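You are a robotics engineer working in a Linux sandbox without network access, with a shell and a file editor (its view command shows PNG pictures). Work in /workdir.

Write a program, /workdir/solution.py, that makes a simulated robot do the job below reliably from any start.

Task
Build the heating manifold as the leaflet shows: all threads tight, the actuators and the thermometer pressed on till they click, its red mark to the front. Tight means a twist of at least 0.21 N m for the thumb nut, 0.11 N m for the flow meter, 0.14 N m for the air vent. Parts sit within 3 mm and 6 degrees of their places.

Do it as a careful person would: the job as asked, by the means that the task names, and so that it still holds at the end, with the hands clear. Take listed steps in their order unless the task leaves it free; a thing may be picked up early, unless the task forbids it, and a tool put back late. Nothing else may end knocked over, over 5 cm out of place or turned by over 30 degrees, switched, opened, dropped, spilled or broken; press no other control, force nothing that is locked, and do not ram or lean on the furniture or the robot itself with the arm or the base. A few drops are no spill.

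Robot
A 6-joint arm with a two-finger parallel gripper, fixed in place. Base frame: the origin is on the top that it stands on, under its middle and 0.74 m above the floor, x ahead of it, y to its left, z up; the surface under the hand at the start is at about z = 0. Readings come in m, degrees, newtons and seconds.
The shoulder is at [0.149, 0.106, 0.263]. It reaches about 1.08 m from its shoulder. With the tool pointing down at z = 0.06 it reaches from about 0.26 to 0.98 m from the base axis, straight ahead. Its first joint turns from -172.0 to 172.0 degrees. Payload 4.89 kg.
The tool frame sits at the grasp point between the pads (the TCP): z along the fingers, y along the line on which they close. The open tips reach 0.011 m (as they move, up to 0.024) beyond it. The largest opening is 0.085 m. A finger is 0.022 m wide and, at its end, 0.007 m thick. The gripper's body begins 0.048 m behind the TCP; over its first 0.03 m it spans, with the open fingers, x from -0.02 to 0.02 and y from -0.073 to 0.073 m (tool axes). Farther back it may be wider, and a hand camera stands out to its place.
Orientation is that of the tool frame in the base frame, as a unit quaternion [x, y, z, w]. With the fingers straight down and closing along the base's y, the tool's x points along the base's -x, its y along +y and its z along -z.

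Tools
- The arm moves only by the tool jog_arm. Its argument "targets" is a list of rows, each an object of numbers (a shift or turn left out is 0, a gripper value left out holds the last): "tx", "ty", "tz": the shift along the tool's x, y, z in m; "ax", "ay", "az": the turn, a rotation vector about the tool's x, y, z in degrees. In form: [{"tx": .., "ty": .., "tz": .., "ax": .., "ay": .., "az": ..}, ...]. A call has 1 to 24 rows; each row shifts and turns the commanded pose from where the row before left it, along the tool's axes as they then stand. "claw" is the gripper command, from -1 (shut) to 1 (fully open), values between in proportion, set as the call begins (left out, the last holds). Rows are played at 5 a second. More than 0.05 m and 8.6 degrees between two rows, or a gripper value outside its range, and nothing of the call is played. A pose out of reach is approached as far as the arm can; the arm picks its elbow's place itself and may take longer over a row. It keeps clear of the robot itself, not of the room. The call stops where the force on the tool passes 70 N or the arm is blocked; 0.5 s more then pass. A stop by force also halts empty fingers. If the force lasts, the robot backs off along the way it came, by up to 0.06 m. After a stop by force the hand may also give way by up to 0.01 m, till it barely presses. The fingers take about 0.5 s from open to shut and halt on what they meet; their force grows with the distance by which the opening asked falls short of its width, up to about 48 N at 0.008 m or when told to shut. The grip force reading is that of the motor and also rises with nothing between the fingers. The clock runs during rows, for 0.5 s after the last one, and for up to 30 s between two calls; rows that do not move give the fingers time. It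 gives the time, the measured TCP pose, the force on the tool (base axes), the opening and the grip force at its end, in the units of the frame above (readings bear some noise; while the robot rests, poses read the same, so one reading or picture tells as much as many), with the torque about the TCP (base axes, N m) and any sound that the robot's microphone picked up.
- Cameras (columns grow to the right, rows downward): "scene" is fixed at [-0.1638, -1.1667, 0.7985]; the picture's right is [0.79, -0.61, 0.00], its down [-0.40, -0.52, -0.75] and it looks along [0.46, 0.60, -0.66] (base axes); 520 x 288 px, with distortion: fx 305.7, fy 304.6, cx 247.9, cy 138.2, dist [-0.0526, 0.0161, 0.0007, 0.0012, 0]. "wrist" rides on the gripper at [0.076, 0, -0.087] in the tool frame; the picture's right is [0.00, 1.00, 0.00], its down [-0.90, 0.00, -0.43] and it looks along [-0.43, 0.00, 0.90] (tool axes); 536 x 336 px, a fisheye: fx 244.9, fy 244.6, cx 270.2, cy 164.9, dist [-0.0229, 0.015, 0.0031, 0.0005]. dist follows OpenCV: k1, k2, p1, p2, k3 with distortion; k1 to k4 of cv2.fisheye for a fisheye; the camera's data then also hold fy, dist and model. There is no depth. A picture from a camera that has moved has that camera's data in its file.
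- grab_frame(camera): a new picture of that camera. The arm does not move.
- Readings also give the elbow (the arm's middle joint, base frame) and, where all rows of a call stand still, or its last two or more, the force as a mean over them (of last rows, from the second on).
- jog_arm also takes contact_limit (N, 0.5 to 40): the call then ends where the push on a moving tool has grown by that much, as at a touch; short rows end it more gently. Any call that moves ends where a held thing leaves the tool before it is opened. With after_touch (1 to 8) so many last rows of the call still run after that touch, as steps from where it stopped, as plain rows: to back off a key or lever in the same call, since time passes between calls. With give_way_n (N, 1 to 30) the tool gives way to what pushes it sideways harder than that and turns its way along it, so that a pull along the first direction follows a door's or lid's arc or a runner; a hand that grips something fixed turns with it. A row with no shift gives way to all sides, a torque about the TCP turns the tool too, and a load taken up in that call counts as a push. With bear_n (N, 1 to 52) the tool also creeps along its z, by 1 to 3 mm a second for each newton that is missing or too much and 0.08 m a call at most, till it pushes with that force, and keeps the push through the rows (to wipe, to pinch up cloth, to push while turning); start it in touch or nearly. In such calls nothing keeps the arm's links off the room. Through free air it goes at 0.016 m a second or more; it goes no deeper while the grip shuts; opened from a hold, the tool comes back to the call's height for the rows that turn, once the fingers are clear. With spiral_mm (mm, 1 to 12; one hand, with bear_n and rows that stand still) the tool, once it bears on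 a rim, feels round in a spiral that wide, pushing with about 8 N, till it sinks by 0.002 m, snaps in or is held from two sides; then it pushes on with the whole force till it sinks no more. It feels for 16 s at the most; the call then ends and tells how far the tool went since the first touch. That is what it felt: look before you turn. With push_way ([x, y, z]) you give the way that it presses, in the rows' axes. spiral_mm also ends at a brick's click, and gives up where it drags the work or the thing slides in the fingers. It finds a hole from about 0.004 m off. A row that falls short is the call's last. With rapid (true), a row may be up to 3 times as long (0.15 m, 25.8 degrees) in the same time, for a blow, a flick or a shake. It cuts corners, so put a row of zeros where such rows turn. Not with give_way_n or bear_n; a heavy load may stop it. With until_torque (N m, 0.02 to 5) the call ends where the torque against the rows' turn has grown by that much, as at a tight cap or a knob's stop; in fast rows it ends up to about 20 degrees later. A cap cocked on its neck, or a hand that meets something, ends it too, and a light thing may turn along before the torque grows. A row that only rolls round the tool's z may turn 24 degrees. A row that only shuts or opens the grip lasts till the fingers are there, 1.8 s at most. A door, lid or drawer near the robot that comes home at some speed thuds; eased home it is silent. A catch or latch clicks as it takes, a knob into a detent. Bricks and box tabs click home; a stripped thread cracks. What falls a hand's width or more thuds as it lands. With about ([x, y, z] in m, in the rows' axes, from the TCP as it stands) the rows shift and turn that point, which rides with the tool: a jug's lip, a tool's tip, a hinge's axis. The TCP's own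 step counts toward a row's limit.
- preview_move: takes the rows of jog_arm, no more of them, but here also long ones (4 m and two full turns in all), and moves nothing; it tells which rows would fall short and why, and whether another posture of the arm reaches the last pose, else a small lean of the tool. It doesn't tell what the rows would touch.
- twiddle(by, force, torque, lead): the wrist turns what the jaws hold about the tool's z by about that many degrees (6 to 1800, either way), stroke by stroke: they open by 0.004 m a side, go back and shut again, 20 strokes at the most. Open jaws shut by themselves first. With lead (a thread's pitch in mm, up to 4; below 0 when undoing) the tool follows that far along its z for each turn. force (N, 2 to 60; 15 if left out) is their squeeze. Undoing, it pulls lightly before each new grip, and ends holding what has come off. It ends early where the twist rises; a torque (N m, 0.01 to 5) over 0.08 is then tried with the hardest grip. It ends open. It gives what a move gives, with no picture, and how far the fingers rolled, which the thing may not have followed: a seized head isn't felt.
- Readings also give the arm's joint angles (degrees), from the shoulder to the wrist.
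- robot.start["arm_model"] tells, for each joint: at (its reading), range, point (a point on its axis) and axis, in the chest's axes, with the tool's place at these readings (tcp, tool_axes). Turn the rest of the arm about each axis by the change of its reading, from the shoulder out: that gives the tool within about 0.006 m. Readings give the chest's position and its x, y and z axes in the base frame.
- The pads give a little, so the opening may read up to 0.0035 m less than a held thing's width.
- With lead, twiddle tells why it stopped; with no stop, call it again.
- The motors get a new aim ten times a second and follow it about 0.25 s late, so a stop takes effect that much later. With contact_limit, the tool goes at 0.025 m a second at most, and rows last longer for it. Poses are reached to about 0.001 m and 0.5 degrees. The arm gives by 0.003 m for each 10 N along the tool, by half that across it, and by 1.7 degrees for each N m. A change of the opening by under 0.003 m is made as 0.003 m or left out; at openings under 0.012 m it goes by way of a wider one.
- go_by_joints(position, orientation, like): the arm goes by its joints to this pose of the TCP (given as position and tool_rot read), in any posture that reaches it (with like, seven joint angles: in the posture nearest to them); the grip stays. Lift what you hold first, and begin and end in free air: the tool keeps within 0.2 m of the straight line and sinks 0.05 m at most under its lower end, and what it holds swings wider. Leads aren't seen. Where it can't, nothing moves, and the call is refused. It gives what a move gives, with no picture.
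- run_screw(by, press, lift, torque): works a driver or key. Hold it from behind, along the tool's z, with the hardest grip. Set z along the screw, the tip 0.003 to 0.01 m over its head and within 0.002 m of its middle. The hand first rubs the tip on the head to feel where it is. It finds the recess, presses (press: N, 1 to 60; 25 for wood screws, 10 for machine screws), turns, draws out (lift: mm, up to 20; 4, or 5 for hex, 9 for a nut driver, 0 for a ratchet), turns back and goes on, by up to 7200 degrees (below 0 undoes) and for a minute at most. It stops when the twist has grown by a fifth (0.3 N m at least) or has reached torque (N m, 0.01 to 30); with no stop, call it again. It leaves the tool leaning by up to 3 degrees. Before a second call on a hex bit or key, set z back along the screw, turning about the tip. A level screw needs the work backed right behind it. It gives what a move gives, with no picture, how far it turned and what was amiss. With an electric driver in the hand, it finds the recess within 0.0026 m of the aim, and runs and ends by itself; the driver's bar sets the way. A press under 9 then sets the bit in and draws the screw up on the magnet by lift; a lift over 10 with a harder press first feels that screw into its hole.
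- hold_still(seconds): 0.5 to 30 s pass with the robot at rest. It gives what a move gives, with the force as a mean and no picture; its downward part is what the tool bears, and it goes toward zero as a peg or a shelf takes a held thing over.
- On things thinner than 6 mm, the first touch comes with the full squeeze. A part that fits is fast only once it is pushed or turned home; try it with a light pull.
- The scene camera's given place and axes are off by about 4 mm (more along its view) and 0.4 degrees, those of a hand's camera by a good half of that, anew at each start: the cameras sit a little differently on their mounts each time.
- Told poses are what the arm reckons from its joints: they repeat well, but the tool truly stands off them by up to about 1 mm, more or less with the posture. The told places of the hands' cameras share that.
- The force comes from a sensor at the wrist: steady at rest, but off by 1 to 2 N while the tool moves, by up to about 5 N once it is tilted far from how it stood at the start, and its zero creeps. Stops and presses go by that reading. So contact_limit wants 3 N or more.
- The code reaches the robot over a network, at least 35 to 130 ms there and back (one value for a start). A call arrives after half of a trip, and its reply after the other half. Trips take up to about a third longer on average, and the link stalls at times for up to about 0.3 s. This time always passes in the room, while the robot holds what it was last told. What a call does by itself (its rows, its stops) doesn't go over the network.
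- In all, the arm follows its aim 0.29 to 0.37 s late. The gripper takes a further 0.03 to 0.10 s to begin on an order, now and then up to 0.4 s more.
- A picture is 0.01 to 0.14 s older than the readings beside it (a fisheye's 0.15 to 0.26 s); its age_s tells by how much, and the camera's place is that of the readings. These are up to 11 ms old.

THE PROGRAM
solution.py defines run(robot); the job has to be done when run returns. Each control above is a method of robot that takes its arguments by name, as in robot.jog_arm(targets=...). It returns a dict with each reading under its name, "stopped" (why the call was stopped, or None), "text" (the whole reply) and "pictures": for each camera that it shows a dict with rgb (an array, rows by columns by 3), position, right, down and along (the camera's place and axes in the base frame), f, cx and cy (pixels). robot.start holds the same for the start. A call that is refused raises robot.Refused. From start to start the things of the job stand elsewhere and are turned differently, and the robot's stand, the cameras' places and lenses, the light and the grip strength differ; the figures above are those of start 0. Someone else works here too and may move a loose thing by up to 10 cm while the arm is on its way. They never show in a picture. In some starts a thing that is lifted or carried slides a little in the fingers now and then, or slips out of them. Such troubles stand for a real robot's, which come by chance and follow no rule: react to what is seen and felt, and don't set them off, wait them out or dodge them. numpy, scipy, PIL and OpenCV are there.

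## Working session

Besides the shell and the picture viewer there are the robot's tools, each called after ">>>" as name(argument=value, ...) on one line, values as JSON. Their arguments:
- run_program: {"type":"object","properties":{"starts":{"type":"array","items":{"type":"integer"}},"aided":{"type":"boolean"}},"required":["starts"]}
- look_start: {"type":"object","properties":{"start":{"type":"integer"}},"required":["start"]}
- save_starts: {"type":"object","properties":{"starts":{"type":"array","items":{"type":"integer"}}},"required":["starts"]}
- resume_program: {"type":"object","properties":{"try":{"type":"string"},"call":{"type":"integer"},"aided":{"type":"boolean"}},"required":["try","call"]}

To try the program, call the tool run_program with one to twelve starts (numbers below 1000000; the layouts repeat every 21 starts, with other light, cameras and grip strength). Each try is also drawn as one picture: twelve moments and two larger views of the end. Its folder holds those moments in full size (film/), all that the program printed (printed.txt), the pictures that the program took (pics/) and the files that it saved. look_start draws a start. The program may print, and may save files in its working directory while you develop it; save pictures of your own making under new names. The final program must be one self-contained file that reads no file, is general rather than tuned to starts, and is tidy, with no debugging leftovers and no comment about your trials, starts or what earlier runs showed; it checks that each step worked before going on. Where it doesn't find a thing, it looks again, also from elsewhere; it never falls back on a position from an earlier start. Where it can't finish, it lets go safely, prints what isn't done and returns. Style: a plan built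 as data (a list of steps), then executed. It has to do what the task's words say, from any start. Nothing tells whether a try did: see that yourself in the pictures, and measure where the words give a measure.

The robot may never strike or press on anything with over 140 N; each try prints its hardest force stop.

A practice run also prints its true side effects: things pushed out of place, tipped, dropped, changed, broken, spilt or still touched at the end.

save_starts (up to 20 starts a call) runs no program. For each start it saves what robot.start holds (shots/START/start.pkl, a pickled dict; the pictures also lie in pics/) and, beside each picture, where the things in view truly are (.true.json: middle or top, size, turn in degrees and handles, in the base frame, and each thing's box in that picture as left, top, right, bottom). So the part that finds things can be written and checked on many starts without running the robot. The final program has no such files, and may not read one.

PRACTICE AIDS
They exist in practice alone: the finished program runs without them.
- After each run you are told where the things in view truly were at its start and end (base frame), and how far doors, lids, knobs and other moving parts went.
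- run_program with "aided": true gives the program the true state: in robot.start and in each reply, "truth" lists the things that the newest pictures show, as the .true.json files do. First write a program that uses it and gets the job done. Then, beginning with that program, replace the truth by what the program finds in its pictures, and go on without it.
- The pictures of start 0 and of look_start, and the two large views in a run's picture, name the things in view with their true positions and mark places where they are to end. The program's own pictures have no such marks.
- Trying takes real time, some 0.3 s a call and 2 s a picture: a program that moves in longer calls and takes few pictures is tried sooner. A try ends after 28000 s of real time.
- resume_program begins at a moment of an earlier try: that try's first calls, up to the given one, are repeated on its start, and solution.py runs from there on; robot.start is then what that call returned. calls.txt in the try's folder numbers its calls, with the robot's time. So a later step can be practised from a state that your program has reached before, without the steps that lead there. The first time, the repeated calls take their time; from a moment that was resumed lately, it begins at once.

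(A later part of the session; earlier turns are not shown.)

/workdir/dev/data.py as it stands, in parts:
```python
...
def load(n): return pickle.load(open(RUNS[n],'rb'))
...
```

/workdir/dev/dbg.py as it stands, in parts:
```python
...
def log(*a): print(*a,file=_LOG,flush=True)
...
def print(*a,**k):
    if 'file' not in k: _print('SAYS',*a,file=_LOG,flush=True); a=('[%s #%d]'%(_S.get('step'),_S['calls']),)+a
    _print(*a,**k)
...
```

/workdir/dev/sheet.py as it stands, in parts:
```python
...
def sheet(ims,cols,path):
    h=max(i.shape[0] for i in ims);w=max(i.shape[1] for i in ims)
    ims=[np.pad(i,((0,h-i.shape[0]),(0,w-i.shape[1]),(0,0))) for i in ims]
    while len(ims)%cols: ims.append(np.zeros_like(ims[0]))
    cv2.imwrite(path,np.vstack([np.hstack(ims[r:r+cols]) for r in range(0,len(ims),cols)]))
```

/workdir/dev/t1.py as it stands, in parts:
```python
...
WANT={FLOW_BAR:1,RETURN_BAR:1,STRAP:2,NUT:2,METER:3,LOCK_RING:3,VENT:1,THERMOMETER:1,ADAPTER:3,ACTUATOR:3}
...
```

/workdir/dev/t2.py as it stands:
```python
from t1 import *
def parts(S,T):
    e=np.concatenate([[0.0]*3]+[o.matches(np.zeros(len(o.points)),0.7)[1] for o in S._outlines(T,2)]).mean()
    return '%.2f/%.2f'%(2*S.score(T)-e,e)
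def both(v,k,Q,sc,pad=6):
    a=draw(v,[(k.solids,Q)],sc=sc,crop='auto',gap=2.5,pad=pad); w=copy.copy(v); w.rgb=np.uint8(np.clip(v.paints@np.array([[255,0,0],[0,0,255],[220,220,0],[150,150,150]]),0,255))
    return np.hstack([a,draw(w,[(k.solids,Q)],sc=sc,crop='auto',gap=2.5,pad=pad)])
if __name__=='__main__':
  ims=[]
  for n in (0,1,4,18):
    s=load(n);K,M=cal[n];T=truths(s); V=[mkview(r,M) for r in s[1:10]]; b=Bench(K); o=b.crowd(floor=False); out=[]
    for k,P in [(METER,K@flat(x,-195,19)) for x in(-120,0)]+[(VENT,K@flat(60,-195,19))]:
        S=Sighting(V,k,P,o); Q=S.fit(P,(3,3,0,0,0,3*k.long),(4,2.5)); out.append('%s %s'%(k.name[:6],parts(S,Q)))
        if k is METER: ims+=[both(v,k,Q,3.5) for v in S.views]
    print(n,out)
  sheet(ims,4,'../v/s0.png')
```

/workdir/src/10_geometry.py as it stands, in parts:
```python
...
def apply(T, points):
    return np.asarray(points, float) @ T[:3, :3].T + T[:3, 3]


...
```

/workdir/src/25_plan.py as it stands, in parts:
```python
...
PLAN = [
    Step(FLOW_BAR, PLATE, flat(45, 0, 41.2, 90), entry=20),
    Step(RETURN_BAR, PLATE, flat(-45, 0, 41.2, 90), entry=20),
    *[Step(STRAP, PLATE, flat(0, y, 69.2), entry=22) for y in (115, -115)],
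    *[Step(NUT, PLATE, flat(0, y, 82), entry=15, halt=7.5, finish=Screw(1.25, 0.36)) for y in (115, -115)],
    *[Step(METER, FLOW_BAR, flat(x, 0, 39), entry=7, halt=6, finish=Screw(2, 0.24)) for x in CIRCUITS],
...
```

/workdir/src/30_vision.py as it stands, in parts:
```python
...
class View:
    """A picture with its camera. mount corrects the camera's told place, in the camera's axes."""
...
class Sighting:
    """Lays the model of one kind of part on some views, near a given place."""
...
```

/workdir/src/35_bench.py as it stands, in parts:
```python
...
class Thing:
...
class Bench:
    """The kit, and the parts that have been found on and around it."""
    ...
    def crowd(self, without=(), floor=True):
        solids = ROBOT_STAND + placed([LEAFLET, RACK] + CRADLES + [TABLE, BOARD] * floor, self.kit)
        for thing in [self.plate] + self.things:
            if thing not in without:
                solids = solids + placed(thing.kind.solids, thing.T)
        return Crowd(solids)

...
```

```bash
cd /workdir; head -120 runs/014_start0/log.txt | cut -c1-260
```

```text
 #0 t0  [491.8, -189.1, 352.1] r-40 l0 F [0.0, 0.0, 0.0] w85.2/0 
 #1 t1 find_kit>swing_to>follow [491.8, -189.1, 352.1] r-40 l0 F [0.0, 0.0, 0.0] w85.2/0 
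 #2 t2 find_kit>follow [491.8, -188.7, 400.3] r-40 l0 F [-0.0, 0.0, -0.0] w0.0/39 
 #3 t5 find_kit>follow [450.2, -299.9, 479.7] r-0 l0 F [-0.0, 0.0, -0.0] w0.0/39 
 #4 look 0 find_kit
 #5 t8 find_kit>follow [318.5, -522.3, 339.9] r-45 l0 F [-0.0, -0.0, -0.0] w0.0/39 
 #6 look 1 find_kit
 #7 t12 find_kit>follow [319.5, -523.6, 150.2] r-135 l0 F [-0.0, -0.0, 0.0] w0.0/39 
 #8 look 2 find_kit
 #9 t14 find_kit>roll_to>follow [319.6, -523.8, 150.3] r-45 l0 F [-0.0, -0.0, -0.0] w0.0/39 
 #10 look 3 find_kit
 #11 t16 find_kit>roll_to>follow [319.6, -524.0, 150.2] r45 l0 F [-0.0, -0.0, -0.0] w0.0/38 
 #12 look 4 find_kit
 #13 t18 find_kit>roll_to>follow [319.8, -524.2, 149.9] r135 l0 F [-0.0, 0.0, -0.0] w0.0/39 
 #14 look 5 find_kit
  kit [320.2, -520.6, -0.0] 0.05 mount [1.6, -1.5, -2.3] [-0.04, 0.14, 0.04]
 #16 t24 survey>look_at>travel>follow [0.4, 463.8, 240.0] r48 l0 F [-0.0, -0.0, -0.0] w0.0/39 
 #17 look 6 survey>look_at
 #19 t26 survey>look_at>travel>follow [0.5, 263.2, 240.0] r24 l0 F [-0.0, 0.0, -0.0] w0.0/38 
 #20 look 7 survey>look_at
 #22 t29 survey>look_at>travel>follow [-150.3, 23.2, 239.9] r-3 l0 F [0.0, -0.0, -0.0] w0.0/38 
 #23 look 8 survey>look_at
 #25 t31 survey>look_at>travel>follow [-150.4, -256.9, 239.7] r-2 l0 F [-0.0, -0.0, -1.0] w0.0/38 
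 #26 look 9 survey>look_at
 #28 t33 survey>look_at>travel>follow [69.7, -257.1, 240.6] r14 l0 F [0.0, 0.0, -0.0] w0.0/38 
 #29 look 10 survey>look_at
  search 9 missing [] return 0.68 [8.0, 326.0, 61.0] t0 | flow b 0.65 [7.0, 246.0, 61.0] t0 | clamp  0.82 [63.0, 440.0, 15.0] t11 | clamp  0.82 [-81.0, 406.0, 18.0] t0 | lock r 0.83 [-127.0, -32.0, 23.0] t0 | valve  0.83 [-107.0, -386.0, 37.0] t0 | flow m 0.82
STEP 0 flow bar cpu 13
 #31 t47 approach>travel>follow [7.4, 245.5, 115.7] r-66 l0 F [0.0, -0.0, -1.0] w50.0/0 
 #32 look 11 approach
  refresh flow bar 0.63 [8.0, 245.0, 61.0] true-est [0.2, 0.5, 0.1] tilt 0/0
 #33 t49 approach>settle>follow [8.5, 244.8, 115.6] r-66 l0 F [0.0, 0.0, -1.0] w50.0/0 
 #34 t50 approach>settle>follow [7.5, 245.5, 116.7] r-66 l0 F [0.0, -0.0, -0.0] w50.0/0 
 #35 t53 take>creep [7.9, 245.5, 71.0] r-66 l0 F [-0.0, 0.0, -0.0] w50.0/0 
 #36 t54 take>claw [7.7, 245.4, 71.7] r-66 l0 F [-0.0, 0.0, -0.0] w36.0/41 
 #37 t56 take>follow [7.6, 245.9, 91.3] r-66 l0 F [0.0, 0.0, -7.0] w36.0/41 
  took lean 0 cost 0 in hand [-0.1, 0.0, 36.7]
 #39 t60 insert>travel>follow [43.3, 0.9, 115.4] r17 l0 F [-0.0, 0.0, -7.0] w36.0/41 
 #40 look 12 insert
  hold [0.6, 0.1, 36.1] lean 0.5 true-est [-0.7, 0.2, -0.3] tilt 1/0
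  host [-0.64, 0.34, -0.01] 0.06 no truth
 #41 t62 insert>settle>follow [42.6, 0.4, 104.4] r18 l1 F [-0.0, 0.0, -6.0] w36.0/40 
 #42 t62 insert>settle>follow [44.4, 0.5, 103.3] r17 l1 F [-0.0, 0.0, -6.0] w36.0/40 
 #43 t65 insert>creep [44.5, -0.2, 78.1] r18 l0 F [1.0, -0.0, -5.0] w36.0/40 stopped in row 11: touch
 #44 t66 let_go>claw [44.5, -0.2, 78.1] r18 l1 F [-0.0, 0.0, -1.0] w44.4/0 
 #45 t68 let_go>settle>follow [44.6, 0.0, 125.9] r18 l1 F [-0.0, -0.0, -1.0] w44.4/0 
 #46 look 13 confirm
  confirm true-est [0.1, 0.4, -0.0] tilt 0/0
STEP 1 return bar cpu 14
 #48 t72 approach>travel>follow [7.4, 325.5, 116.0] r-60 l0 F [0.0, -0.0, -0.0] w50.3/0 
 #49 look 14 approach
  refresh return bar 0.52 [8.0, 326.0, 61.0] true-est [-0.6, 0.1, -0.9] tilt 0/0
 #51 t75 approach>look_for>look_at>travel>follow [-24.4, 325.4, 192.7] r-66 l0 F [0.0, -0.0, -1.0] w0.0/38 
 #52 look 15 approach>look_for>look_at
  search 1 missing ['return bar'] 
SAYS return bar: it isn't where it was
 #54 t79 survey>look_at>travel>follow [0.2, 463.2, 241.0] r47 l0 F [0.0, -0.0, -1.0] w0.0/40 
 #55 look 16 survey>look_at
 #57 t81 survey>look_at>travel>follow [0.0, 262.6, 241.0] r24 l0 F [-0.0, 0.0, -0.0] w0.0/39 
 #58 look 17 survey>look_at
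 #60 t83 survey>look_at>travel>follow [-150.4, 22.3, 241.1] r-3 l0 F [0.0, -0.0, -0.0] w0.0/39 
 #61 look 18 survey>look_at
 #63 t86 survey>look_at>travel>follow [-150.0, -257.2, 240.5] r-2 l0 F [0.0, 0.0, -1.0] w0.0/39 
 #64 look 19 survey>look_at
 #66 t88 survey>look_at>travel>follow [70.3, -257.0, 240.6] r14 l0 F [-0.0, 0.0, -1.0] w0.0/39 
 #67 look 20 survey>look_at
  search 5 missing [] return 0.68 [8.0, 326.0, 61.0] t0
 #69 t93 approach>travel>follow [8.1, 324.8, 116.2] r-60 l0 F [0.0, -0.0, -0.0] w50.3/0 
 #70 look 21 approach
  refresh return bar 0.52 [8.0, 326.0, 61.0] true-est [-0.9, 0.1, -0.9] tilt 0/0
 #72 t95 approach>look_for>look_at>travel>follow [-23.8, 325.4, 192.7] r-66 l0 F [0.0, -0.0, -1.0] w0.0/34 
 #73 look 22 approach>look_for>look_at
  search 1 missing ['return bar'] 
SAYS return bar: it isn't where it was
 #75 t99 survey>look_at>travel>follow [0.7, 462.8, 240.9] r47 l0 F [0.0, -0.0, -1.0] w0.0/34 
 #76 look 23 survey>look_at
 #78 t101 survey>look_at>travel>follow [0.1, 261.9, 240.8] r24 l0 F [0.0, 1.0, -0.0] w0.0/35 
 #79 look 24 survey>look_at
 #81 t103 survey>look_at>travel>follow [-150.3, 22.6, 240.9] r-3 l0 F [0.0, -0.0, -0.0] w0.0/35 
 #82 look 25 survey>look_at
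 #84 t105 survey>look_at>travel>follow [-149.9, -257.4, 240.8] r-2 l0 F [0.0, 0.0, -0.0] w0.0/35 
 #85 look 26 survey>look_at
 #87 t108 survey>look_at>travel>follow [70.4, -257.4, 240.3] r14 l0 F [0.0, -0.0, -0.0] w0.0/35 
 #88 look 27 survey>look_at
  search 5 missing [] return 0.67 [8.0, 325.0, 61.0] t0
 #90 t113 approach>travel>follow [8.0, 325.0, 116.1] r-60 l0 F [0.0, -0.0, -1.0] w50.3/0 
 #91 look 28 approach
  refresh return bar 0.51 [8.0, 325.0, 61.0] true-est [-0.7, 0.2, -0.9] tilt 0/0
 #93 t115 approach>look_for>look_at>travel>follow [-24.0, 325.0, 192.5] r-66 l0 F [1.0, -0.0, -1.0] w0.0/37 
 #94 look 29 approach>look_for>look_at
  search 1 missing ['return bar'] 
SAYS return bar: it isn't where it was
 #96 t119 survey>look_at>travel>follow [0.7, 462.9, 240.3] r48 l0 F [0.0, -1.0, 0.0] w0.0/38 
 #97 look 30 survey>look_at
 #99 t121 survey>look_at>travel>follow [0.5, 261.6, 240.3] r24 l0 F [0.0, 0.0, -1.0] w0.0/37 
 #100 look 31 survey>look_at
 #102 t123 survey>look_at>travel>follow [-149.5, 22.5, 241.1] r-2 l0 F [0.0, -0.0, -1.0] w0.0/37 
 #103 look 32 survey>look_at
 #105 t125 survey>look_at>travel>follow [-149.7, -257.5, 240.4] r-2 l0 F [0.0, -0.0, -0.0] w0.0/37 
 #106 look 33 survey>look_at
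 #108 t128 survey>look_at>travel>follow [70.0, -257.1, 240.1] r14 l0 F [0.0, -0.0, -0.0] w0.0/36 
 #109 look 34 survey>look_at
  search 5 missing [] return 0.69 [8.0, 326.0, 61.0] t0
 #111 t133 approach>travel>follow [8.1, 325.2, 116.0] r-60 l0 F [0.0, -0.0, -0.0] w50.0/0 
 #112 look 35 approach
  refresh return bar 0.51 [8.0, 326.0, 61.0] true-est [-0.6, 0.0, -0.9] tilt 0/0
 #114 t135 approach>look_for>look_at>travel>follow [-24.3, 325.4, 192.4] r-65 l0 F [0.0, -0.0, -1.0] w0.0/37 
 #115 look 36 approach>look_for>look_at
  search 1 missing ['return bar'] 
SAYS return bar: it isn't where it was
 #117 t139 survey>look_at>travel>follow [1.3, 462.4, 241.0] r47 l0 F [0.0, -0.0, -1.0] w0.0/37 
 #118 look 37 survey>look_at
 #120 t141 survey>look_at>travel>follow [1.1, 261.4, 240.6] r24 l0 F [0.0, 0.0, -1.0] w0.0/36 
 #121 look 38 survey>look_at
 #123 t143 survey>look_at>travel>follow [-149.9, 22.2, 240.3] r-3 l0 F [0.0, -0.0, -0.0] w0.0/36 
 #124 look 39 survey>look_at
 #126 t146 survey>look_at>travel>follow [-149.5, -257.8, 240.3] r-2 l0 F [0.0, -0.0, -0.0] w0.0/36 
 #127 look 40 survey>look_at
 #129 t148 survey>look_at>travel>follow [69.4, -258.5, 239.9] r14 l0 F [0.0, -0.0, -1.0] w0.0/37 
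 #130 look 41 survey>look_at
```

```bash
cd /workdir && cat > dev/lg.sh <<'EOF'
#!/bin/sh
# lg.sh run_start from to : compact log
awk -v a=$2 -v b=$3 '{ if ($1 ~ /^#/) n=substr($1,2)+0; if (n>=a && n<=b) print }' /workdir/runs/$1/log.txt | grep -v "survey>look_at" | sed 's/>follow//; s/\.0\([],]\)/\1/g; s/-0\([],]\)/0\1/g; s/, /,/g; s/the commanded pose is now the measured one//' | cut -c1-${4:-200}
EOF
chmod +x dev/lg.sh; dev/lg.sh 014_start0 131 235; ls runs/014_start7
```

```text
 #132 t155 approach>travel [9.6,324.4,116.5] r-60 l0 F [0,0,0] w50.3/0 
 #133 look 42 approach
  refresh return bar 0.58 [8,325,61] true-est [-1.4,0.8,-0.9] tilt 0/0
 #134 t157 approach>settle [9.5,324.4,116.4] r-60 l0 F [0,0,0] w50.3/0 
 #135 t158 approach>settle [8.1,324.3,116.4] r-60 l0 F [0,0,-1] w50.3/0 
 #136 t161 take>creep [8.2,324.2,70.8] r-60 l0 F [0,0,0] w50.3/0 
 #137 t163 take>claw [8.1,324.4,70.7] r-60 l0 F [0,0,1] w36.0/39 
 #138 t164 take [8.7,324.2,91.8] r-60 l0 F [0,0,-7] w36.0/39 
  took lean 0 cost 0 in hand [-0.4,0,35.7]
 #140 t169 insert>travel [-44.1,-0.2,113.3] r8 l0 F [0,0,-6] w36.0/39 
 #141 look 43 insert
  hold [0.7,0.4,35.3] lean 0.4 true-est [-0.4,0.3,-2] tilt 0/0
  host [-0.09,-0.22,-0.07] -0.06 no truth
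 #142 t170 insert>settle [-44.7,-1.2,101.8] r8 l0 F [0,0,-6] w36.0/39 
 #143 t171 insert>settle [-44.8,-0.9,104] r8 l1 F [0,0,-6] w36.0/40 
 #144 t174 insert>creep [-45.1,-1.2,78.2] r8 l1 F [0,-1,-6] w36.0/39 stopped in row 11: touch
 #145 t175 let_go>claw [-45.1,-1.2,78.2] r8 l1 F [0,0,-1] w44.4/0 
 #146 t176 let_go>settle [-45.2,-0.7,126.6] r8 l1 F [0,0,-1] w44.4/0 
 #147 look 44 confirm
  confirm true-est [-0.2,-0.2,-1] tilt 0/0
STEP 2 clamp strap cpu 27
 #149 t181 approach>travel [-50.7,405.4,80.8] r-37 l30 F [0,0,0] w38.4/0 
 #150 look 45 approach
  refresh clamp strap 0.91 [-82,406,18] true-est [-0.9,0,0.7] tilt 0/0
 #151 t182 approach>settle [-50.7,405.4,80.8] r-37 l30 F [0,0,0] w38.4/0 
 #152 t183 approach>settle [-53,405.4,80.7] r-38 l30 F [1,-1,0] w38.4/0 
 #153 t187 take>creep [-75,405.5,42.1] r-41 l30 F [1,-1,0] w38.4/0 
 #154 t188 take>claw [-74.9,405.6,41.2] r-41 l30 F [1,-1,2] w24.0/43 
 #155 t190 take [-75.2,406.2,61.9] r-41 l30 F [0,-1,-1] w24.0/43 
  took lean 30 cost 30 in hand [-8.5,0,28.8]
 #157 t193 insert>travel [5.7,114.6,138] r-56 l30 F [0,-1,-1] w24.0/42 
 #158 look 46 insert
  hold [-8.5,0.3,28.9] lean 28.7 true-est [-0.9,-0.5,0.1] tilt 1/0
  host [0.01,1.02,-0.83] -0.02 no truth
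 #159 t194 insert>settle [5.5,115.8,126.5] r-57 l29 F [1,-1,0] w24.0/42 
 #160 t195 insert>settle [6.3,115.3,126.5] r-57 l29 F [0,-1,0] w24.0/42 
 #161 t198 insert>creep [6.7,115.1,99.1] r-57 l29 F [1,-1,-1] w24.0/42 stopped in row 11: touch
 #162 t199 let_go>claw [6.7,115.1,99.2] r-57 l29 F [0,-1,0] w32.5/0 
 #163 t201 let_go>settle [6.9,115.1,150] r-57 l29 F [1,-1,0] w32.5/0 
 #164 t202 let_go>settle [6.8,115.1,149] r-57 l29 F [1,-1,0] w32.5/0 
 #165 look 47 confirm
  confirm true-est [-0.4,0.1,1.4] tilt 0/0
STEP 3 clamp strap cpu 27
 #167 t205 approach>travel [69.2,455.6,80.2] r-48 l15 F [1,-1,0] w38.4/0 
 #168 look 48 approach
  refresh clamp strap 0.83 [63,439,13] true-est [-1,0.1,-0.3] tilt 8/6
 #170 t206 approach>travel [64.9,448.4,82.6] r-56 l7 F [1,0,-1] w38.4/0 
 #171 look 49 approach
  refresh clamp strap 0.85 [63,439,13] true-est [-0.8,0.3,-0.4] tilt 8/6
 #172 t207 approach>settle [64,449.1,82.6] r-56 l8 F [1,-1,-1] w38.4/0 
 #173 t208 approach>settle [65.5,449.2,83.4] r-56 l8 F [0,-1,0] w38.4/0 
 #174 t212 take>creep [64.2,442.7,38.6] r-57 l8 F [0,0,-1] w38.4/0 
 #175 t213 take>claw [64.3,442.7,38.6] r-57 l8 F [0,0,0] w24.0/39 
 #176 t214 take [63.7,442.6,58.8] r-57 l8 F [1,0,-2] w24.0/39 
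  took lean 0 cost 18.0 in hand [0.4,0,31.7]
 #178 t218 insert>travel [0.3,-114.2,140.3] r-79 l0 F [0,-1,-2] w24.0/39 
 #179 look 50 insert
  hold [0.2,0.5,31.7] lean 1.2 true-est [-0.4,0.3,0.2] tilt 1/3
  host [-0.28,0.84,-0.04] -0.09 no truth
 #180 t220 insert>settle [0.3,-114.1,130.4] r-78 l1 F [0,0,-2] w24.0/39 
 #181 t222 insert>creep [0.6,-114.5,102] r-78 l1 F [0,0,0] w24.0/39 stopped in row 11: touch
 #182 t224 let_go>claw [0.6,-114.5,102] r-78 l1 F [0,0,0] w31.6/0 
 #183 t225 let_go>settle [0.4,-114.7,151.8] r-78 l1 F [1,0,-1] w31.6/0 
 #184 look 51 confirm
  confirm true-est [-0.4,-0.2,0.6] tilt 0/0
STEP 4 thumb nut cpu 28
 #186 t228 approach>travel [167.4,-258.4,87.4] r-85 l0 F [0,-1,-1] w43.5/0 
 #187 look 52 approach
  refresh thumb nut 0.00 [167,-259,20] true-est [0,0.4,0] tilt 0/0
 #189 t230 approach>look_for>look_at>travel [135.6,-267,193.2] r-87 l0 F [0,-1,-1] w0.0/39 
 #190 look 53 approach>look_for>look_at
  search 1 missing ['thumb nut'] thumb  0.80 [180,-384,11] t18
SAYS thumb nut: it isn't where it was
 #192 t235 approach>travel [165.1,-336.6,121.3] r98 l22 F [1,0,0] w44.0/0 
 #193 t238 approach>travel [173.6,-356.4,77.7] r152 l28 F [1,0,0] w44.0/0 
 #194 look 54 approach
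  refresh thumb nut 0.85 [181,-384,12] true-est [-0.3,0.3,-2.1] tilt 15/18
 #195 t239 approach>settle [167.9,-355.8,76.8] r148 l31 F [1,0,-1] w44.0/0 
 #196 t243 take>creep [179.6,-375.3,37.7] r148 l31 F [1,0,-1] w44.0/0 
 #197 t244 take>claw [179.6,-375.3,38.1] r148 l31 F [1,0,-1] w29.6/47 
 #198 t246 take [179.5,-375.2,57.8] r148 l31 F [1,0,-2] w29.6/47 
  took lean 40 cost 40 in hand [-12.2,0,32.6]
 #200 t251 insert>travel [81.2,-86.6,140.4] r24 l25 F [1,-1,0] w29.6/47 
 #201 t255 insert>travel [11.4,118.4,147.5] r-64 l40 F [1,-1,0] w29.6/47 
 #202 look 55 insert
  hold [-12.3,0.4,33.2] lean 39.9 true-est [0.1,0.8,-0.1] tilt 0/3
  host [-0.26,0.09,-0.59] -0.15 no truth
 #203 t256 insert>settle [12.3,117.7,136.4] r-64 l40 F [1,-1,0] w29.6/47 
 #204 t258 insert>creep [14.7,118,130.6] r-64 l40 F [7,2,6] w21.9/18 stopped in row 5: touch
 #205 t259 insert>press [14.6,118.8,129.2] r-64 l39 F [3,0,2] w22.8/6 the tool went since the first touch: [-0.0004,0.0007,-0.0021] ; stopped in row 3: the held thing left the tool; 
 #206 t260 insert>creep [14.5,118.9,131.1] r-64 l40 F [1,0,4] w20.4/0 stopped in row 2: touch
 #207 t261 insert>settle [11.8,117.9,146.5] r-64 l40 F [1,-1,0] w20.4/0 
 #208 t262 insert>settle [11.2,117.1,147.6] r-64 l40 F [1,-1,0] w20.4/0 
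SAYS thumb nut: it doesn't go in
 #210 t264 recover>look_for>look_at>travel [-19.7,108.2,193.2] r-91 l0 F [0,-1,-1] w0.0/34 
 #211 look 56 recover>look_for>look_at
  search 1 missing ['thumb nut'] 
  search 5 missing [] thumb  0.64 [167,-259,20] t0 | thumb  0.59 [115,257,29] t110
 #228 t282 approach>travel [168.5,-259.7,88.8] r20 l0 F [0,0,-1] w42.8/0 
 #229 look 62 approach
  refresh thumb nut 0.83 [166,-259,20] true-est [0.2,0.7,0] tilt 0/0
 #230 t284 approach>settle [167,-260.1,88.8] r20 l0 F [1,0,0] w42.8/0 
 #231 t285 approach>settle [166.9,-258.9,86.7] r20 l0 F [1,-1,0] w42.8/0 
 #232 t288 take>creep [166.8,-258.8,41.5] r20 l0 F [0,-1,-1] w42.8/0 
 #233 t290 take>claw [166.8,-258.8,41.6] r20 l0 F [1,-1,-1] w28.7/47 
 #234 t291 take [166.8,-258.9,62.4] r20 l0 F [1,-1,-2] w28.7/47 
  took lean 0 cost 0 in hand [-0.4,0,29.6]
calls.txt
film
film.png
log.txt
pics
printed.txt
solution.py
```

```bash
cd /workdir && dev/lg.sh 014_start0 236 265; echo; dev/lg.sh 014_start7 68 135 250; tail -2 runs/014_start7/log.txt | cut -c1-300
```

```text
 #236 t295 insert>travel [0.5,115.6,143.9] r-58 l0 F [0,-1,-1] w28.7/47 
 #237 look 63 insert
  hold [-0.7,0.1,29.8] lean 1.0 true-est [-0.1,0.1,0.9] tilt 1/0
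  host [-0.32,0,-0.31] -0.05 no truth
 #238 t296 insert>settle [0.2,115,134.6] r-58 l1 F [0,0,2] w28.7/46 
 #239 t297 insert>settle [0.1,114.7,134.5] r-58 l1 F [1,2,6] w28.7/47 
 #240 t298 insert>creep [0.2,115.3,133.9] r-58 l1 F [1,-1,-1] w27.5/41 stopped in row 2: touch
 #241 t315 insert>press [0.9,112,133.2] r-58 l1 F [0,0,7] w27.2/29 the tool went since the first touch: [0.0006,-0.0029,-0.0004]
 #242 t316 insert>creep [0.8,112,133.1] r-58 l1 F [0,-1,0] w27.2/29 stopped in row 2: touch
 #243 t317 insert>settle [-1,115.1,144.2] r-58 l1 F [1,-1,-2] w27.2/29 
SAYS thumb nut: it doesn't go in
 #245 t319 insert>travel [-1,115,144.2] r-58 l1 F [1,-1,-2] w27.2/28 
 #246 look 64 insert
  hold [-1.9,0.2,29.3] lean 2.0 true-est [-1.4,0.7,1.2] tilt 1/0
  host [-0.2,-0.13,0.02] 0.04 no truth
 #247 t320 insert>settle [-2.1,114.8,133.9] r-58 l2 F [1,-1,-1] w27.2/29 
 #248 t321 insert>settle [-0.9,114.6,133.3] r-58 l2 F [0,-1,1] w27.2/29 
 #249 t322 insert>creep [-0.9,114.6,133.3] r-58 l2 F [0,-1,0] w27.2/29 stopped in row 2: touch
 #250 t339 insert>press [-3.9,114.3,132.9] r-57 l2 F [0,-1,6] w27.2/30 the tool went since the first touch: [-0.003,-0.0006,-0.0005]
 #251 t340 insert>creep [-4.5,115,132.7] r-57 l2 F [1,-1,0] w27.2/29 stopped in row 2: touch
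 #252 t341 insert>settle [-1.4,116.1,144] r-58 l2 F [0,-1,-1] w27.2/28 
 #253 t342 insert>settle [-1.1,114.9,144.7] r-58 l2 F [1,-1,-1] w27.2/28 
SAYS thumb nut: it doesn't go in
 #255 t343 insert>travel [-1.1,114.9,144.7] r-58 l2 F [0,-1,-1] w27.2/29 
 #256 look 65 insert
  hold [-2.2,0.3,29.1] lean 3.1 true-est [-1.1,0.7,1.5] tilt 1/0
  host [-0.22,0.04,0.04] 0.02 no truth
 #257 t344 insert>settle [-0.9,114.6,133.2] r-57 l3 F [1,-1,-1] w27.2/28 
 #258 t346 insert>creep [-1.2,114.2,132.7] r-57 l3 F [1,-1,0] w27.2/28 stopped in row 2: touch
 #259 t363 insert>press [-1.7,111.1,132.1] r-57 l3 F [0,-1,7] w27.2/28 the tool went since the first touch: [-0.0007,-0.0033,-0.0004]
 #260 t364 insert>creep [-1.8,111.1,132.1] r-57 l3 F [1,-1,0] w27.2/29 stopped in row 2: touch
 #261 t365 insert>settle [-1.9,115.3,144.1] r-58 l3 F [0,-1,-2] w27.2/29 
 #262 t366 insert>settle [-1.1,114.3,143.8] r-57 l3 F [1,-1,-1] w27.2/28 
SAYS thumb nut: it doesn't go in
SAYS Not done: thumb nut
 #263 t368 follow [-0.7,114.4,260.2] r-57 l3 F [1,-1,-2] w27.2/29 
SAYS cpu 32

 #68 t98 take>claw [7.2,325.3,71.6] r-60 l0 F [0,0,1] w36.0/33 
 #69 t100 take [7.1,325.6,91.9] r-60 l0 F [0,0,-5] w36.0/34 
  took lean 0 cost 0 in hand [0.2,0,36.7]
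 #71 t105 insert>travel [-44.9,-0.7,115.1] r8 l0 F [0,0,-6] w36.0/34 
 #72 look 21 insert
  hold [1.6,0.4,35.9] lean 0.4 true-est [-1,-0.9,-2.2] tilt 0/0
  host [-0.34,-0.34,-0.18] -0.04 no truth
 #73 t106 insert>settle [-45.5,-1.7,103.6] r9 l0 F [0,0,-6] w36.0/34 
 #74 t109 insert>creep [-45.7,-1.6,79] r9 l0 F [0,1,-6] w36.0/33 stopped in row 10: touch
 #75 t110 let_go>claw [-45.6,-2.3,79.1] r9 l0 F [0,0,-1] w44.4/0 
 #76 t112 let_go>settle [-45.4,-1.7,127] r9 l0 F [0,0,0] w44.4/0 
 #77 look 22 confirm
  confirm true-est [-0.4,-0.8,-1] tilt 0/0
STEP 2 clamp strap cpu 16
 #79 t116 approach>travel [123.3,433.8,84.4] r9 l5 F [0,0,0] w38.4/0 
 #80 look 23 approach
  refresh clamp strap 0.86 [126,427,14] true-est [0.2,-1.1,-1] tilt 5/8
 #81 t118 approach>settle [125.3,433.7,85.6] r9 l5 F [-1,0,0] w38.4/0 
 #82 t121 take>creep [125.4,429.8,40.8] r9 l5 F [0,0,0] w38.4/0 
 #83 t122 take>claw [125.4,429.7,41.6] r9 l5 F [-2,0,5] w21.2/0 stops so far: 1,the hardest at 70 N ; stopped in row 1: the force on the tool passed its limit at 70 N (the readings are from after the stop); 
 #84 t124 take>claw [125.4,429.7,41.5] r9 l5 F [-1,0,1] w38.4/0 stops so far: 1,the hardest at 70 N
 #85 t125 take [124.9,434,85.7] r9 l5 F [-1,0,0] w38.4/0 stops so far: 1,the hardest at 70 N
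SAYS clamp strap: the fingers missed it
 #87 t126 approach>travel [124.9,434,85.6] r9 l5 F [-1,0,0] w38.4/0 stops so far: 1,the hardest at 70 N
 #88 look 24 approach
  refresh clamp strap 0.86 [134,437,10] true-est [-0.5,-0.5,-0.3] tilt 0/0
SAYS clamp strap: there is none to be had
SAYS clamp strap: there is none to be had
SAYS clamp strap: there is none to be had
SAYS clamp strap: there is none to be had
SAYS Not done: clamp strap
STEP 3 clamp strap cpu 17
SAYS clamp strap: there is none to be had
SAYS clamp strap: there is none to be had
SAYS clamp strap: there is none to be had
SAYS clamp strap: there is none to be had
SAYS clamp strap: there is none to be had
SAYS Not done: clamp strap
STEP 4 thumb nut cpu 17
 #90 t132 approach>travel [127.5,-259.5,88.2] r3 l0 F [0,0,0] w43.2/0 stops so far: 1,the hardest at 70 N
 #91 look 25 approach
  refresh thumb nut 0.80 [128,-260,20] true-est [-0.4,0,0] tilt 0/0
 #92 t133 approach>settle [127.5,-259.5,88.3] r3 l0 F [0,0,0] w43.2/0 stops so far: 1,the hardest at 70 N
 #93 t135 approach>settle [128.6,-260.4,87.7] r3 l0 F [0,0,0] w43.2/0 stops so far: 1,the hardest at 70 N
 #94 t138 take>creep [128.7,-260.2,42.8] r3 l0 F [0,0,0] w43.2/0 stops so far: 1,the hardest at 70 N
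 #95 t140 take>claw [128.7,-260.2,42.8] r3 l0 F [0,-1,0] w28.4/36 stops so far: 1,the hardest at 70 N
 #96 t141 take [129.1,-260.3,63.1] r3 l0 F [0,0,0] w28.4/36 stops so far: 1,the hardest at 70 N
  took lean 0 cost 0 in hand [0.4,0,30.9]
 #98 t143 insert>travel [119.2,-231.1,128.5] r-2 l0 F [0,0,0] w20.4/0 stops so far: 1,the hardest at 70 N ; stopped in row 4: the held thing left the tool; 
SAYS thumb nut: the arm stopped: stopped in row 4: the held thing left the tool; 
 #100 t144 recover>look_for>look_at>travel [107.8,-200.5,192.4] r-2 l0 F [0,0,0] w0.0/26 stops so far: 1,the hardest at 70 N
 #101 look 26 recover>look_for>look_at
  search 1 missing [] thumb  0.73 [66,-260,20] t0 | thumb  0.76 [89,-267,22] t36
 #103 t147 approach>travel [65.9,-259.8,87.2] r-46 l0 F [0,0,0] w44.0/0 stops so far: 1,the hardest at 70 N
 #104 look 27 approach
  refresh thumb nut 0.81 [66,-259,20] true-est [-0.9,-0.6,0] tilt 0/0
 #105 t149 approach>settle [65.9,-259.8,87.3] r-46 l0 F [0,0,0] w44.0/0 stops so far: 1,the hardest at 70 N
 #106 t152 take>creep [66,-259.7,42.4] r-46 l0 F [0,0,0] w44.0/0 stops so far: 1,the hardest at 70 N
 #107 t154 take>claw [66,-259.6,42.5] r-46 l0 F [0,0,1] w28.4/36 stops so far: 1,the hardest at 70 N
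 #108 t156 take [65.7,-259.3,62.8] r-46 l0 F [0,0,0] w28.4/36 stops so far: 1,the hardest at 70 N
  took lean 0 cost 0 in hand [0.4,0,30.6]
 #110 t159 insert>travel [0.6,114.4,144.6] r-58 l0 F [0,0,-1] w28.4/36 stops so far: 1,the hardest at 70 N
 #111 look 28 insert
  hold [-0.2,0.6,30.4] lean 1.3 true-est [-0.3,0,-0.3] tilt 1/0
  host [-0.19,-0.07,0.33] 0.04 no truth
 #112 t161 insert>settle [0.5,114.6,134.2] r-58 l1 F [0,0,0] w28.4/37 stops so far: 1,the hardest at 70 N
 #113 t163 insert>creep [0.5,114.6,120] r-58 l1 F [0,0,0] w27.2/33 stops so far: 1,the hardest at 70 N ; stopped in row 8: touch
 #114 t216 screw>twiddle [0.1,114.5,116] r122 l1 F [0,0,0] w41.6/0 stops so far: 1,the hardest at 70 N ; fingers rolled: 900.0 ; strokes: 6
 #115 t280 screw>twiddle [0.2,114.8,113.2] r123 l1 F [0,0,0] w41.6/0 stops so far: 1,the hardest at 70 N ; fingers rolled: 900.0 ; strokes: 6
 #116 t315 screw>twiddle [-0.3,114.4,111.4] r71 l1 F [0,0,0] w41.6/0 stops so far: 1,the hardest at 70 N ; fingers rolled: 341.0 ; strokes: 4 ; stopped: the twist at the wrist rose to the torque asked for
 #117 t317 screw>settle [0.4,114,161.4] r71 l1 F [0,0,0] w41.6/0 stops so far: 1,the hardest at 70 N
 #118 look 29 confirm
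  confirm true-est [-0.3,0,-0.4] tilt 0/0
STEP 5 thumb nut cpu 19
 #120 t320 approach>travel [100.1,-272.3,90.3] r130 l7 F [0,0,0] w44.8/0 stops so far: 1,the hardest at 70 N
 #121 look 30 approach
  refresh thumb nut 0.70 [85,-265,16] true-est [-0.8,-0.9,4.2] tilt 32/180
 #123 t322 approach>travel [91.5,-267.9,83.8] r145 l3 F [0,0,0] w44.8/0 stops so far: 1,the hardest at 70 N
 #124 look 31 approach
  refresh thumb nut 0.67 [82,-264,13] true-est [1.5,-1.8,7.1] tilt 34/180
 #125 t324 approach>settle [88,-272.1,82.2] r147 l5 F [0,0,0] w44.8/0 stops so far: 1,the hardest at 70 N
 #126 t325 approach>settle [89.1,-272.6,85.3] r147 l4 F [0,0,0] w44.8/0 stops so far: 1,the hardest at 70 N
 #127 t329 take>creep [87.7,-270.2,40.4] r147 l4 F [0,0,0] w44.8/0 stops so far: 1,the hardest at 70 N
 #128 t331 take>claw [87.7,-270.2,40.7] r147 l3 F [0,0,0] w27.2/36 stops so far: 1,the hardest at 70 N
 #129 t332 take [87.5,-269.6,60.2] r147 l3 F [0,0,-1] w27.2/36 stops so far: 1,the hardest at 70 N
  took lean 30 cost 36.0 in hand [-10.2,0,35.3]
 #131 t338 insert>travel [30.4,-157.4,146.6] r-7 l22 F [0,2,0] w27.2/35 stops so far: 1,the hardest at 70 N
 #132 t340 insert>travel [8.9,-115,150.9] r-66 l30 F [-2,1,0] w27.2/36 stops so far: 1,the hardest at 70 N
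 #133 look 32 insert
  hold [-10.6,0.2,35.2] lean 29.2 true-est [1.1,-0.2,7.8] tilt 1/146
  host [0.52,0.32,0.4] -0.01 no truth
 #134 t342 insert>settle [9,-114.3,139.5] r-66 l29 F [-1,1,0] w27.2/36 stops so far: 1,the hardest at 70 N
 #135 t343 insert>settle [8.2,-115.6,140.7] r-66 l29 F [-1,2,0] w27.2/36 stops so far: 1,the hardest at 70 N
 #4009 t9179 screw>twiddle [0.9, -115.5, 121.9] r-30 l0 F [0.0, -0.0, 0.0] w0.0/27 stops so far: 1, the hardest at 70 N ; fingers rolled: 0.0 ; strokes: 0 ; stopped: the jaws are shut, and hold nothing
 #4010 t9181 screw>twiddle [0.9, -115.5, 121.9] r-30 l0 F [0.0, -0.0, 0.0] w0.0/27 stops so far: 1, the hardest at 70 N ; fingers rolled: 0.0 ; strokes: 0 ; stopped: the jaws are shut, and hold nothing
```

```bash
cd /workdir && ls runs/014_start0/pics | head -8; cat > dev/vw.py <<'EOF'
from t2 import *
KIND={k.name:k for k in WANT}
class Run:
    def __init__(s,name):
        s.dir=glob.glob(f'/workdir/runs/{name}')[0]; s.recs=pickle.load(open(s.dir+'/views.pkl','rb'))
    def view(s,i):
        r=s.recs[i]; p=dict(r['pic']); p['rgb']=cv2.imread('%s/pics/%03d_wrist.png'%(s.dir,r['call']))[...,::-1].copy()
        m=next((q['mount'] for q in s.recs[i:] if q['kit'] is not None),r['mount'])
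        return View(p,m,r['tool'],r['opening'])
    def bench(s,i):
        r=s.recs[i]; b=Bench(r['kit']); b.plate.T=r['plate']
        for k,T,f,h in r['things']:
            t=Thing(KIND[k],T); t.fitted=f; t.held=h; b.things.append(t)
        return b
    def target(s,i,b):
        r=s.recs[i]; aim=apply(r['tool'],(0,0,70)); return min([t for t in b.things if t.kind is PLAN[r['step']].kind],key=lambda t:np.linalg.norm(t.middle-aim))
EOF
cd dev; cat > a1.py <<'EOF'
from vw import *
R=Run('014_start0'); ims=[]
for i in (14,52):
    v=R.view(i); b=R.bench(i); th=R.target(i,b); S=Sighting([v],th.kind,th.T,b.crowd(without=[th],floor=False)); print(parts(S,th.T))
    ims.append(both(v,th.kind,th.T,2 if i==14 else 4,pad=20))
sheet(ims,1,'../v/s0.png')
EOF
python3 a1.py
```

```text
000_scene.json
000_scene.png
000_wrist.json
000_wrist.png
004_wrist.json
004_wrist.png
007_wrist.json
007_wrist.png[ WARN:0@0.277] global loadsave.cpp:275 findDecoder imread_('/workdir/runs/014_start0/pics/049_wrist.png'): can't open/read file: check file path/integrity
Traceback (most recent call last):
  File "/workdir/dev/a1.py", line 4, in <module>
    v=R.view(i); b=R.bench(i); th=R.target(i,b); S=Sighting([v],th.kind,th.T,b.crowd(without=[th],floor=False)); print(parts(S,th.T))
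  File "/workdir/dev/vw.py", line 7, in view
    r=s.recs[i]; p=dict(r['pic']); p['rgb']=cv2.imread('%s/pics/%03d_wrist.png'%(s.dir,r['call']))[...,::-1].copy()
                                            ~~~~~~~~~~~~~~~~~~~~~~~~~~~~~~~~~~~~~~~~~~~~~~~~~~~~~~^^^^^^^^^^
TypeError: 'NoneType' object is not subscriptable
```

View /workdir/v/s0.png

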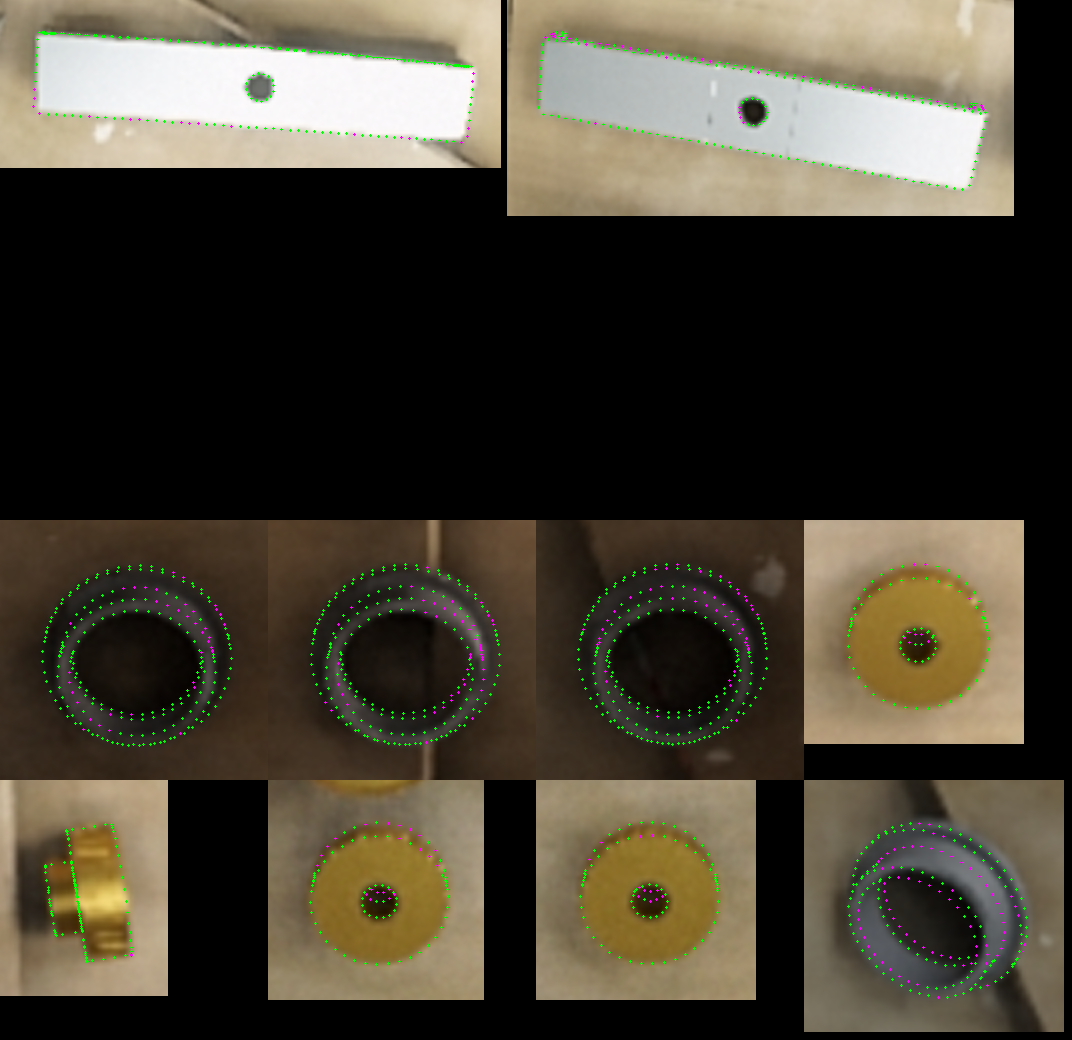

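```bash
cd /workdir/dev && python3 - <<'EOF'
s=open('vw.py').read()
s=s.replace("s.recs=pickle.load(open(s.dir+'/views.pkl','rb'))","s.recs=pickle.load(open(s.dir+'/views.pkl','rb')); s.files=sorted(glob.glob(s.dir+'/pics/*_wrist.png'),key=lambda f:int(f.split('/')[-1].split('_')[0]))[1:]; assert len(s.files)==len(s.recs),(len(s.files),len(s.recs))")
s=s.replace("cv2.imread('%s/pics/%03d_wrist.png'%(s.dir,r['call']))","cv2.imread(s.files[i])")
open('vw.py','w').write(s)
EOF
python3 a1.py
```

```text
0.55/0.46
0.10/0.68
```

View /workdir/v/s0.png

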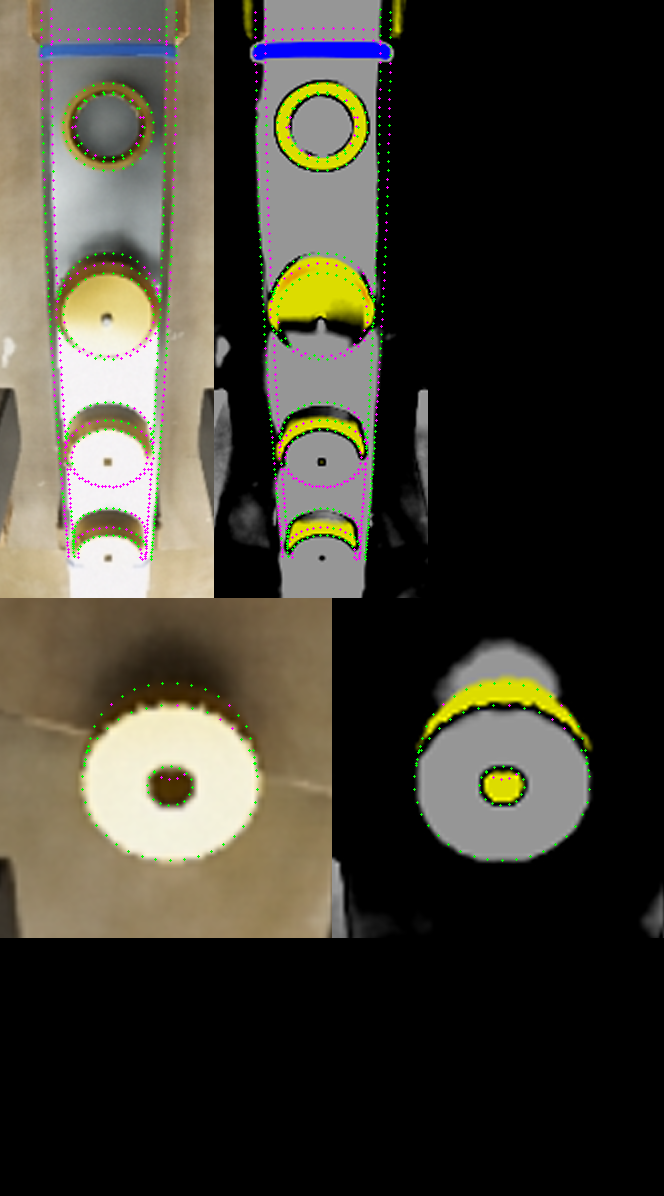

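```bash
cd /workdir && grep -m1 "kit " runs/014_start7/log.txt; ls runs/014_start7/pics | grep png | tail -12 | tr '\n' ' '; cd dev; python3 - <<'EOF'
from vw import *
fs=sorted(glob.glob('/workdir/runs/014_start7/pics/*_wrist.png'))
ims=[cv2.resize(cv2.imread(fs[i+1])[40:300,130:410],None,fx=1.7,fy=1.7,interpolation=cv2.INTER_CUBIC) for i in (23,26,28,30,31,32)]
sheet(ims,3,'../v/s0.png')
EOF
```

```text
  kit [320.5, -520.0, 0.1] -0.06 mount [-0.6, -0.5, 3.0] [-0.02, 0.17, 0.09]
089_wrist.png 095_wrist.png 098_wrist.png 108_wrist.png 112_wrist.png 123_wrist.png 127_wrist.png 135_wrist.png 145_wrist.png 148_wrist.png 151_wrist.png 161_wrist.png 
```

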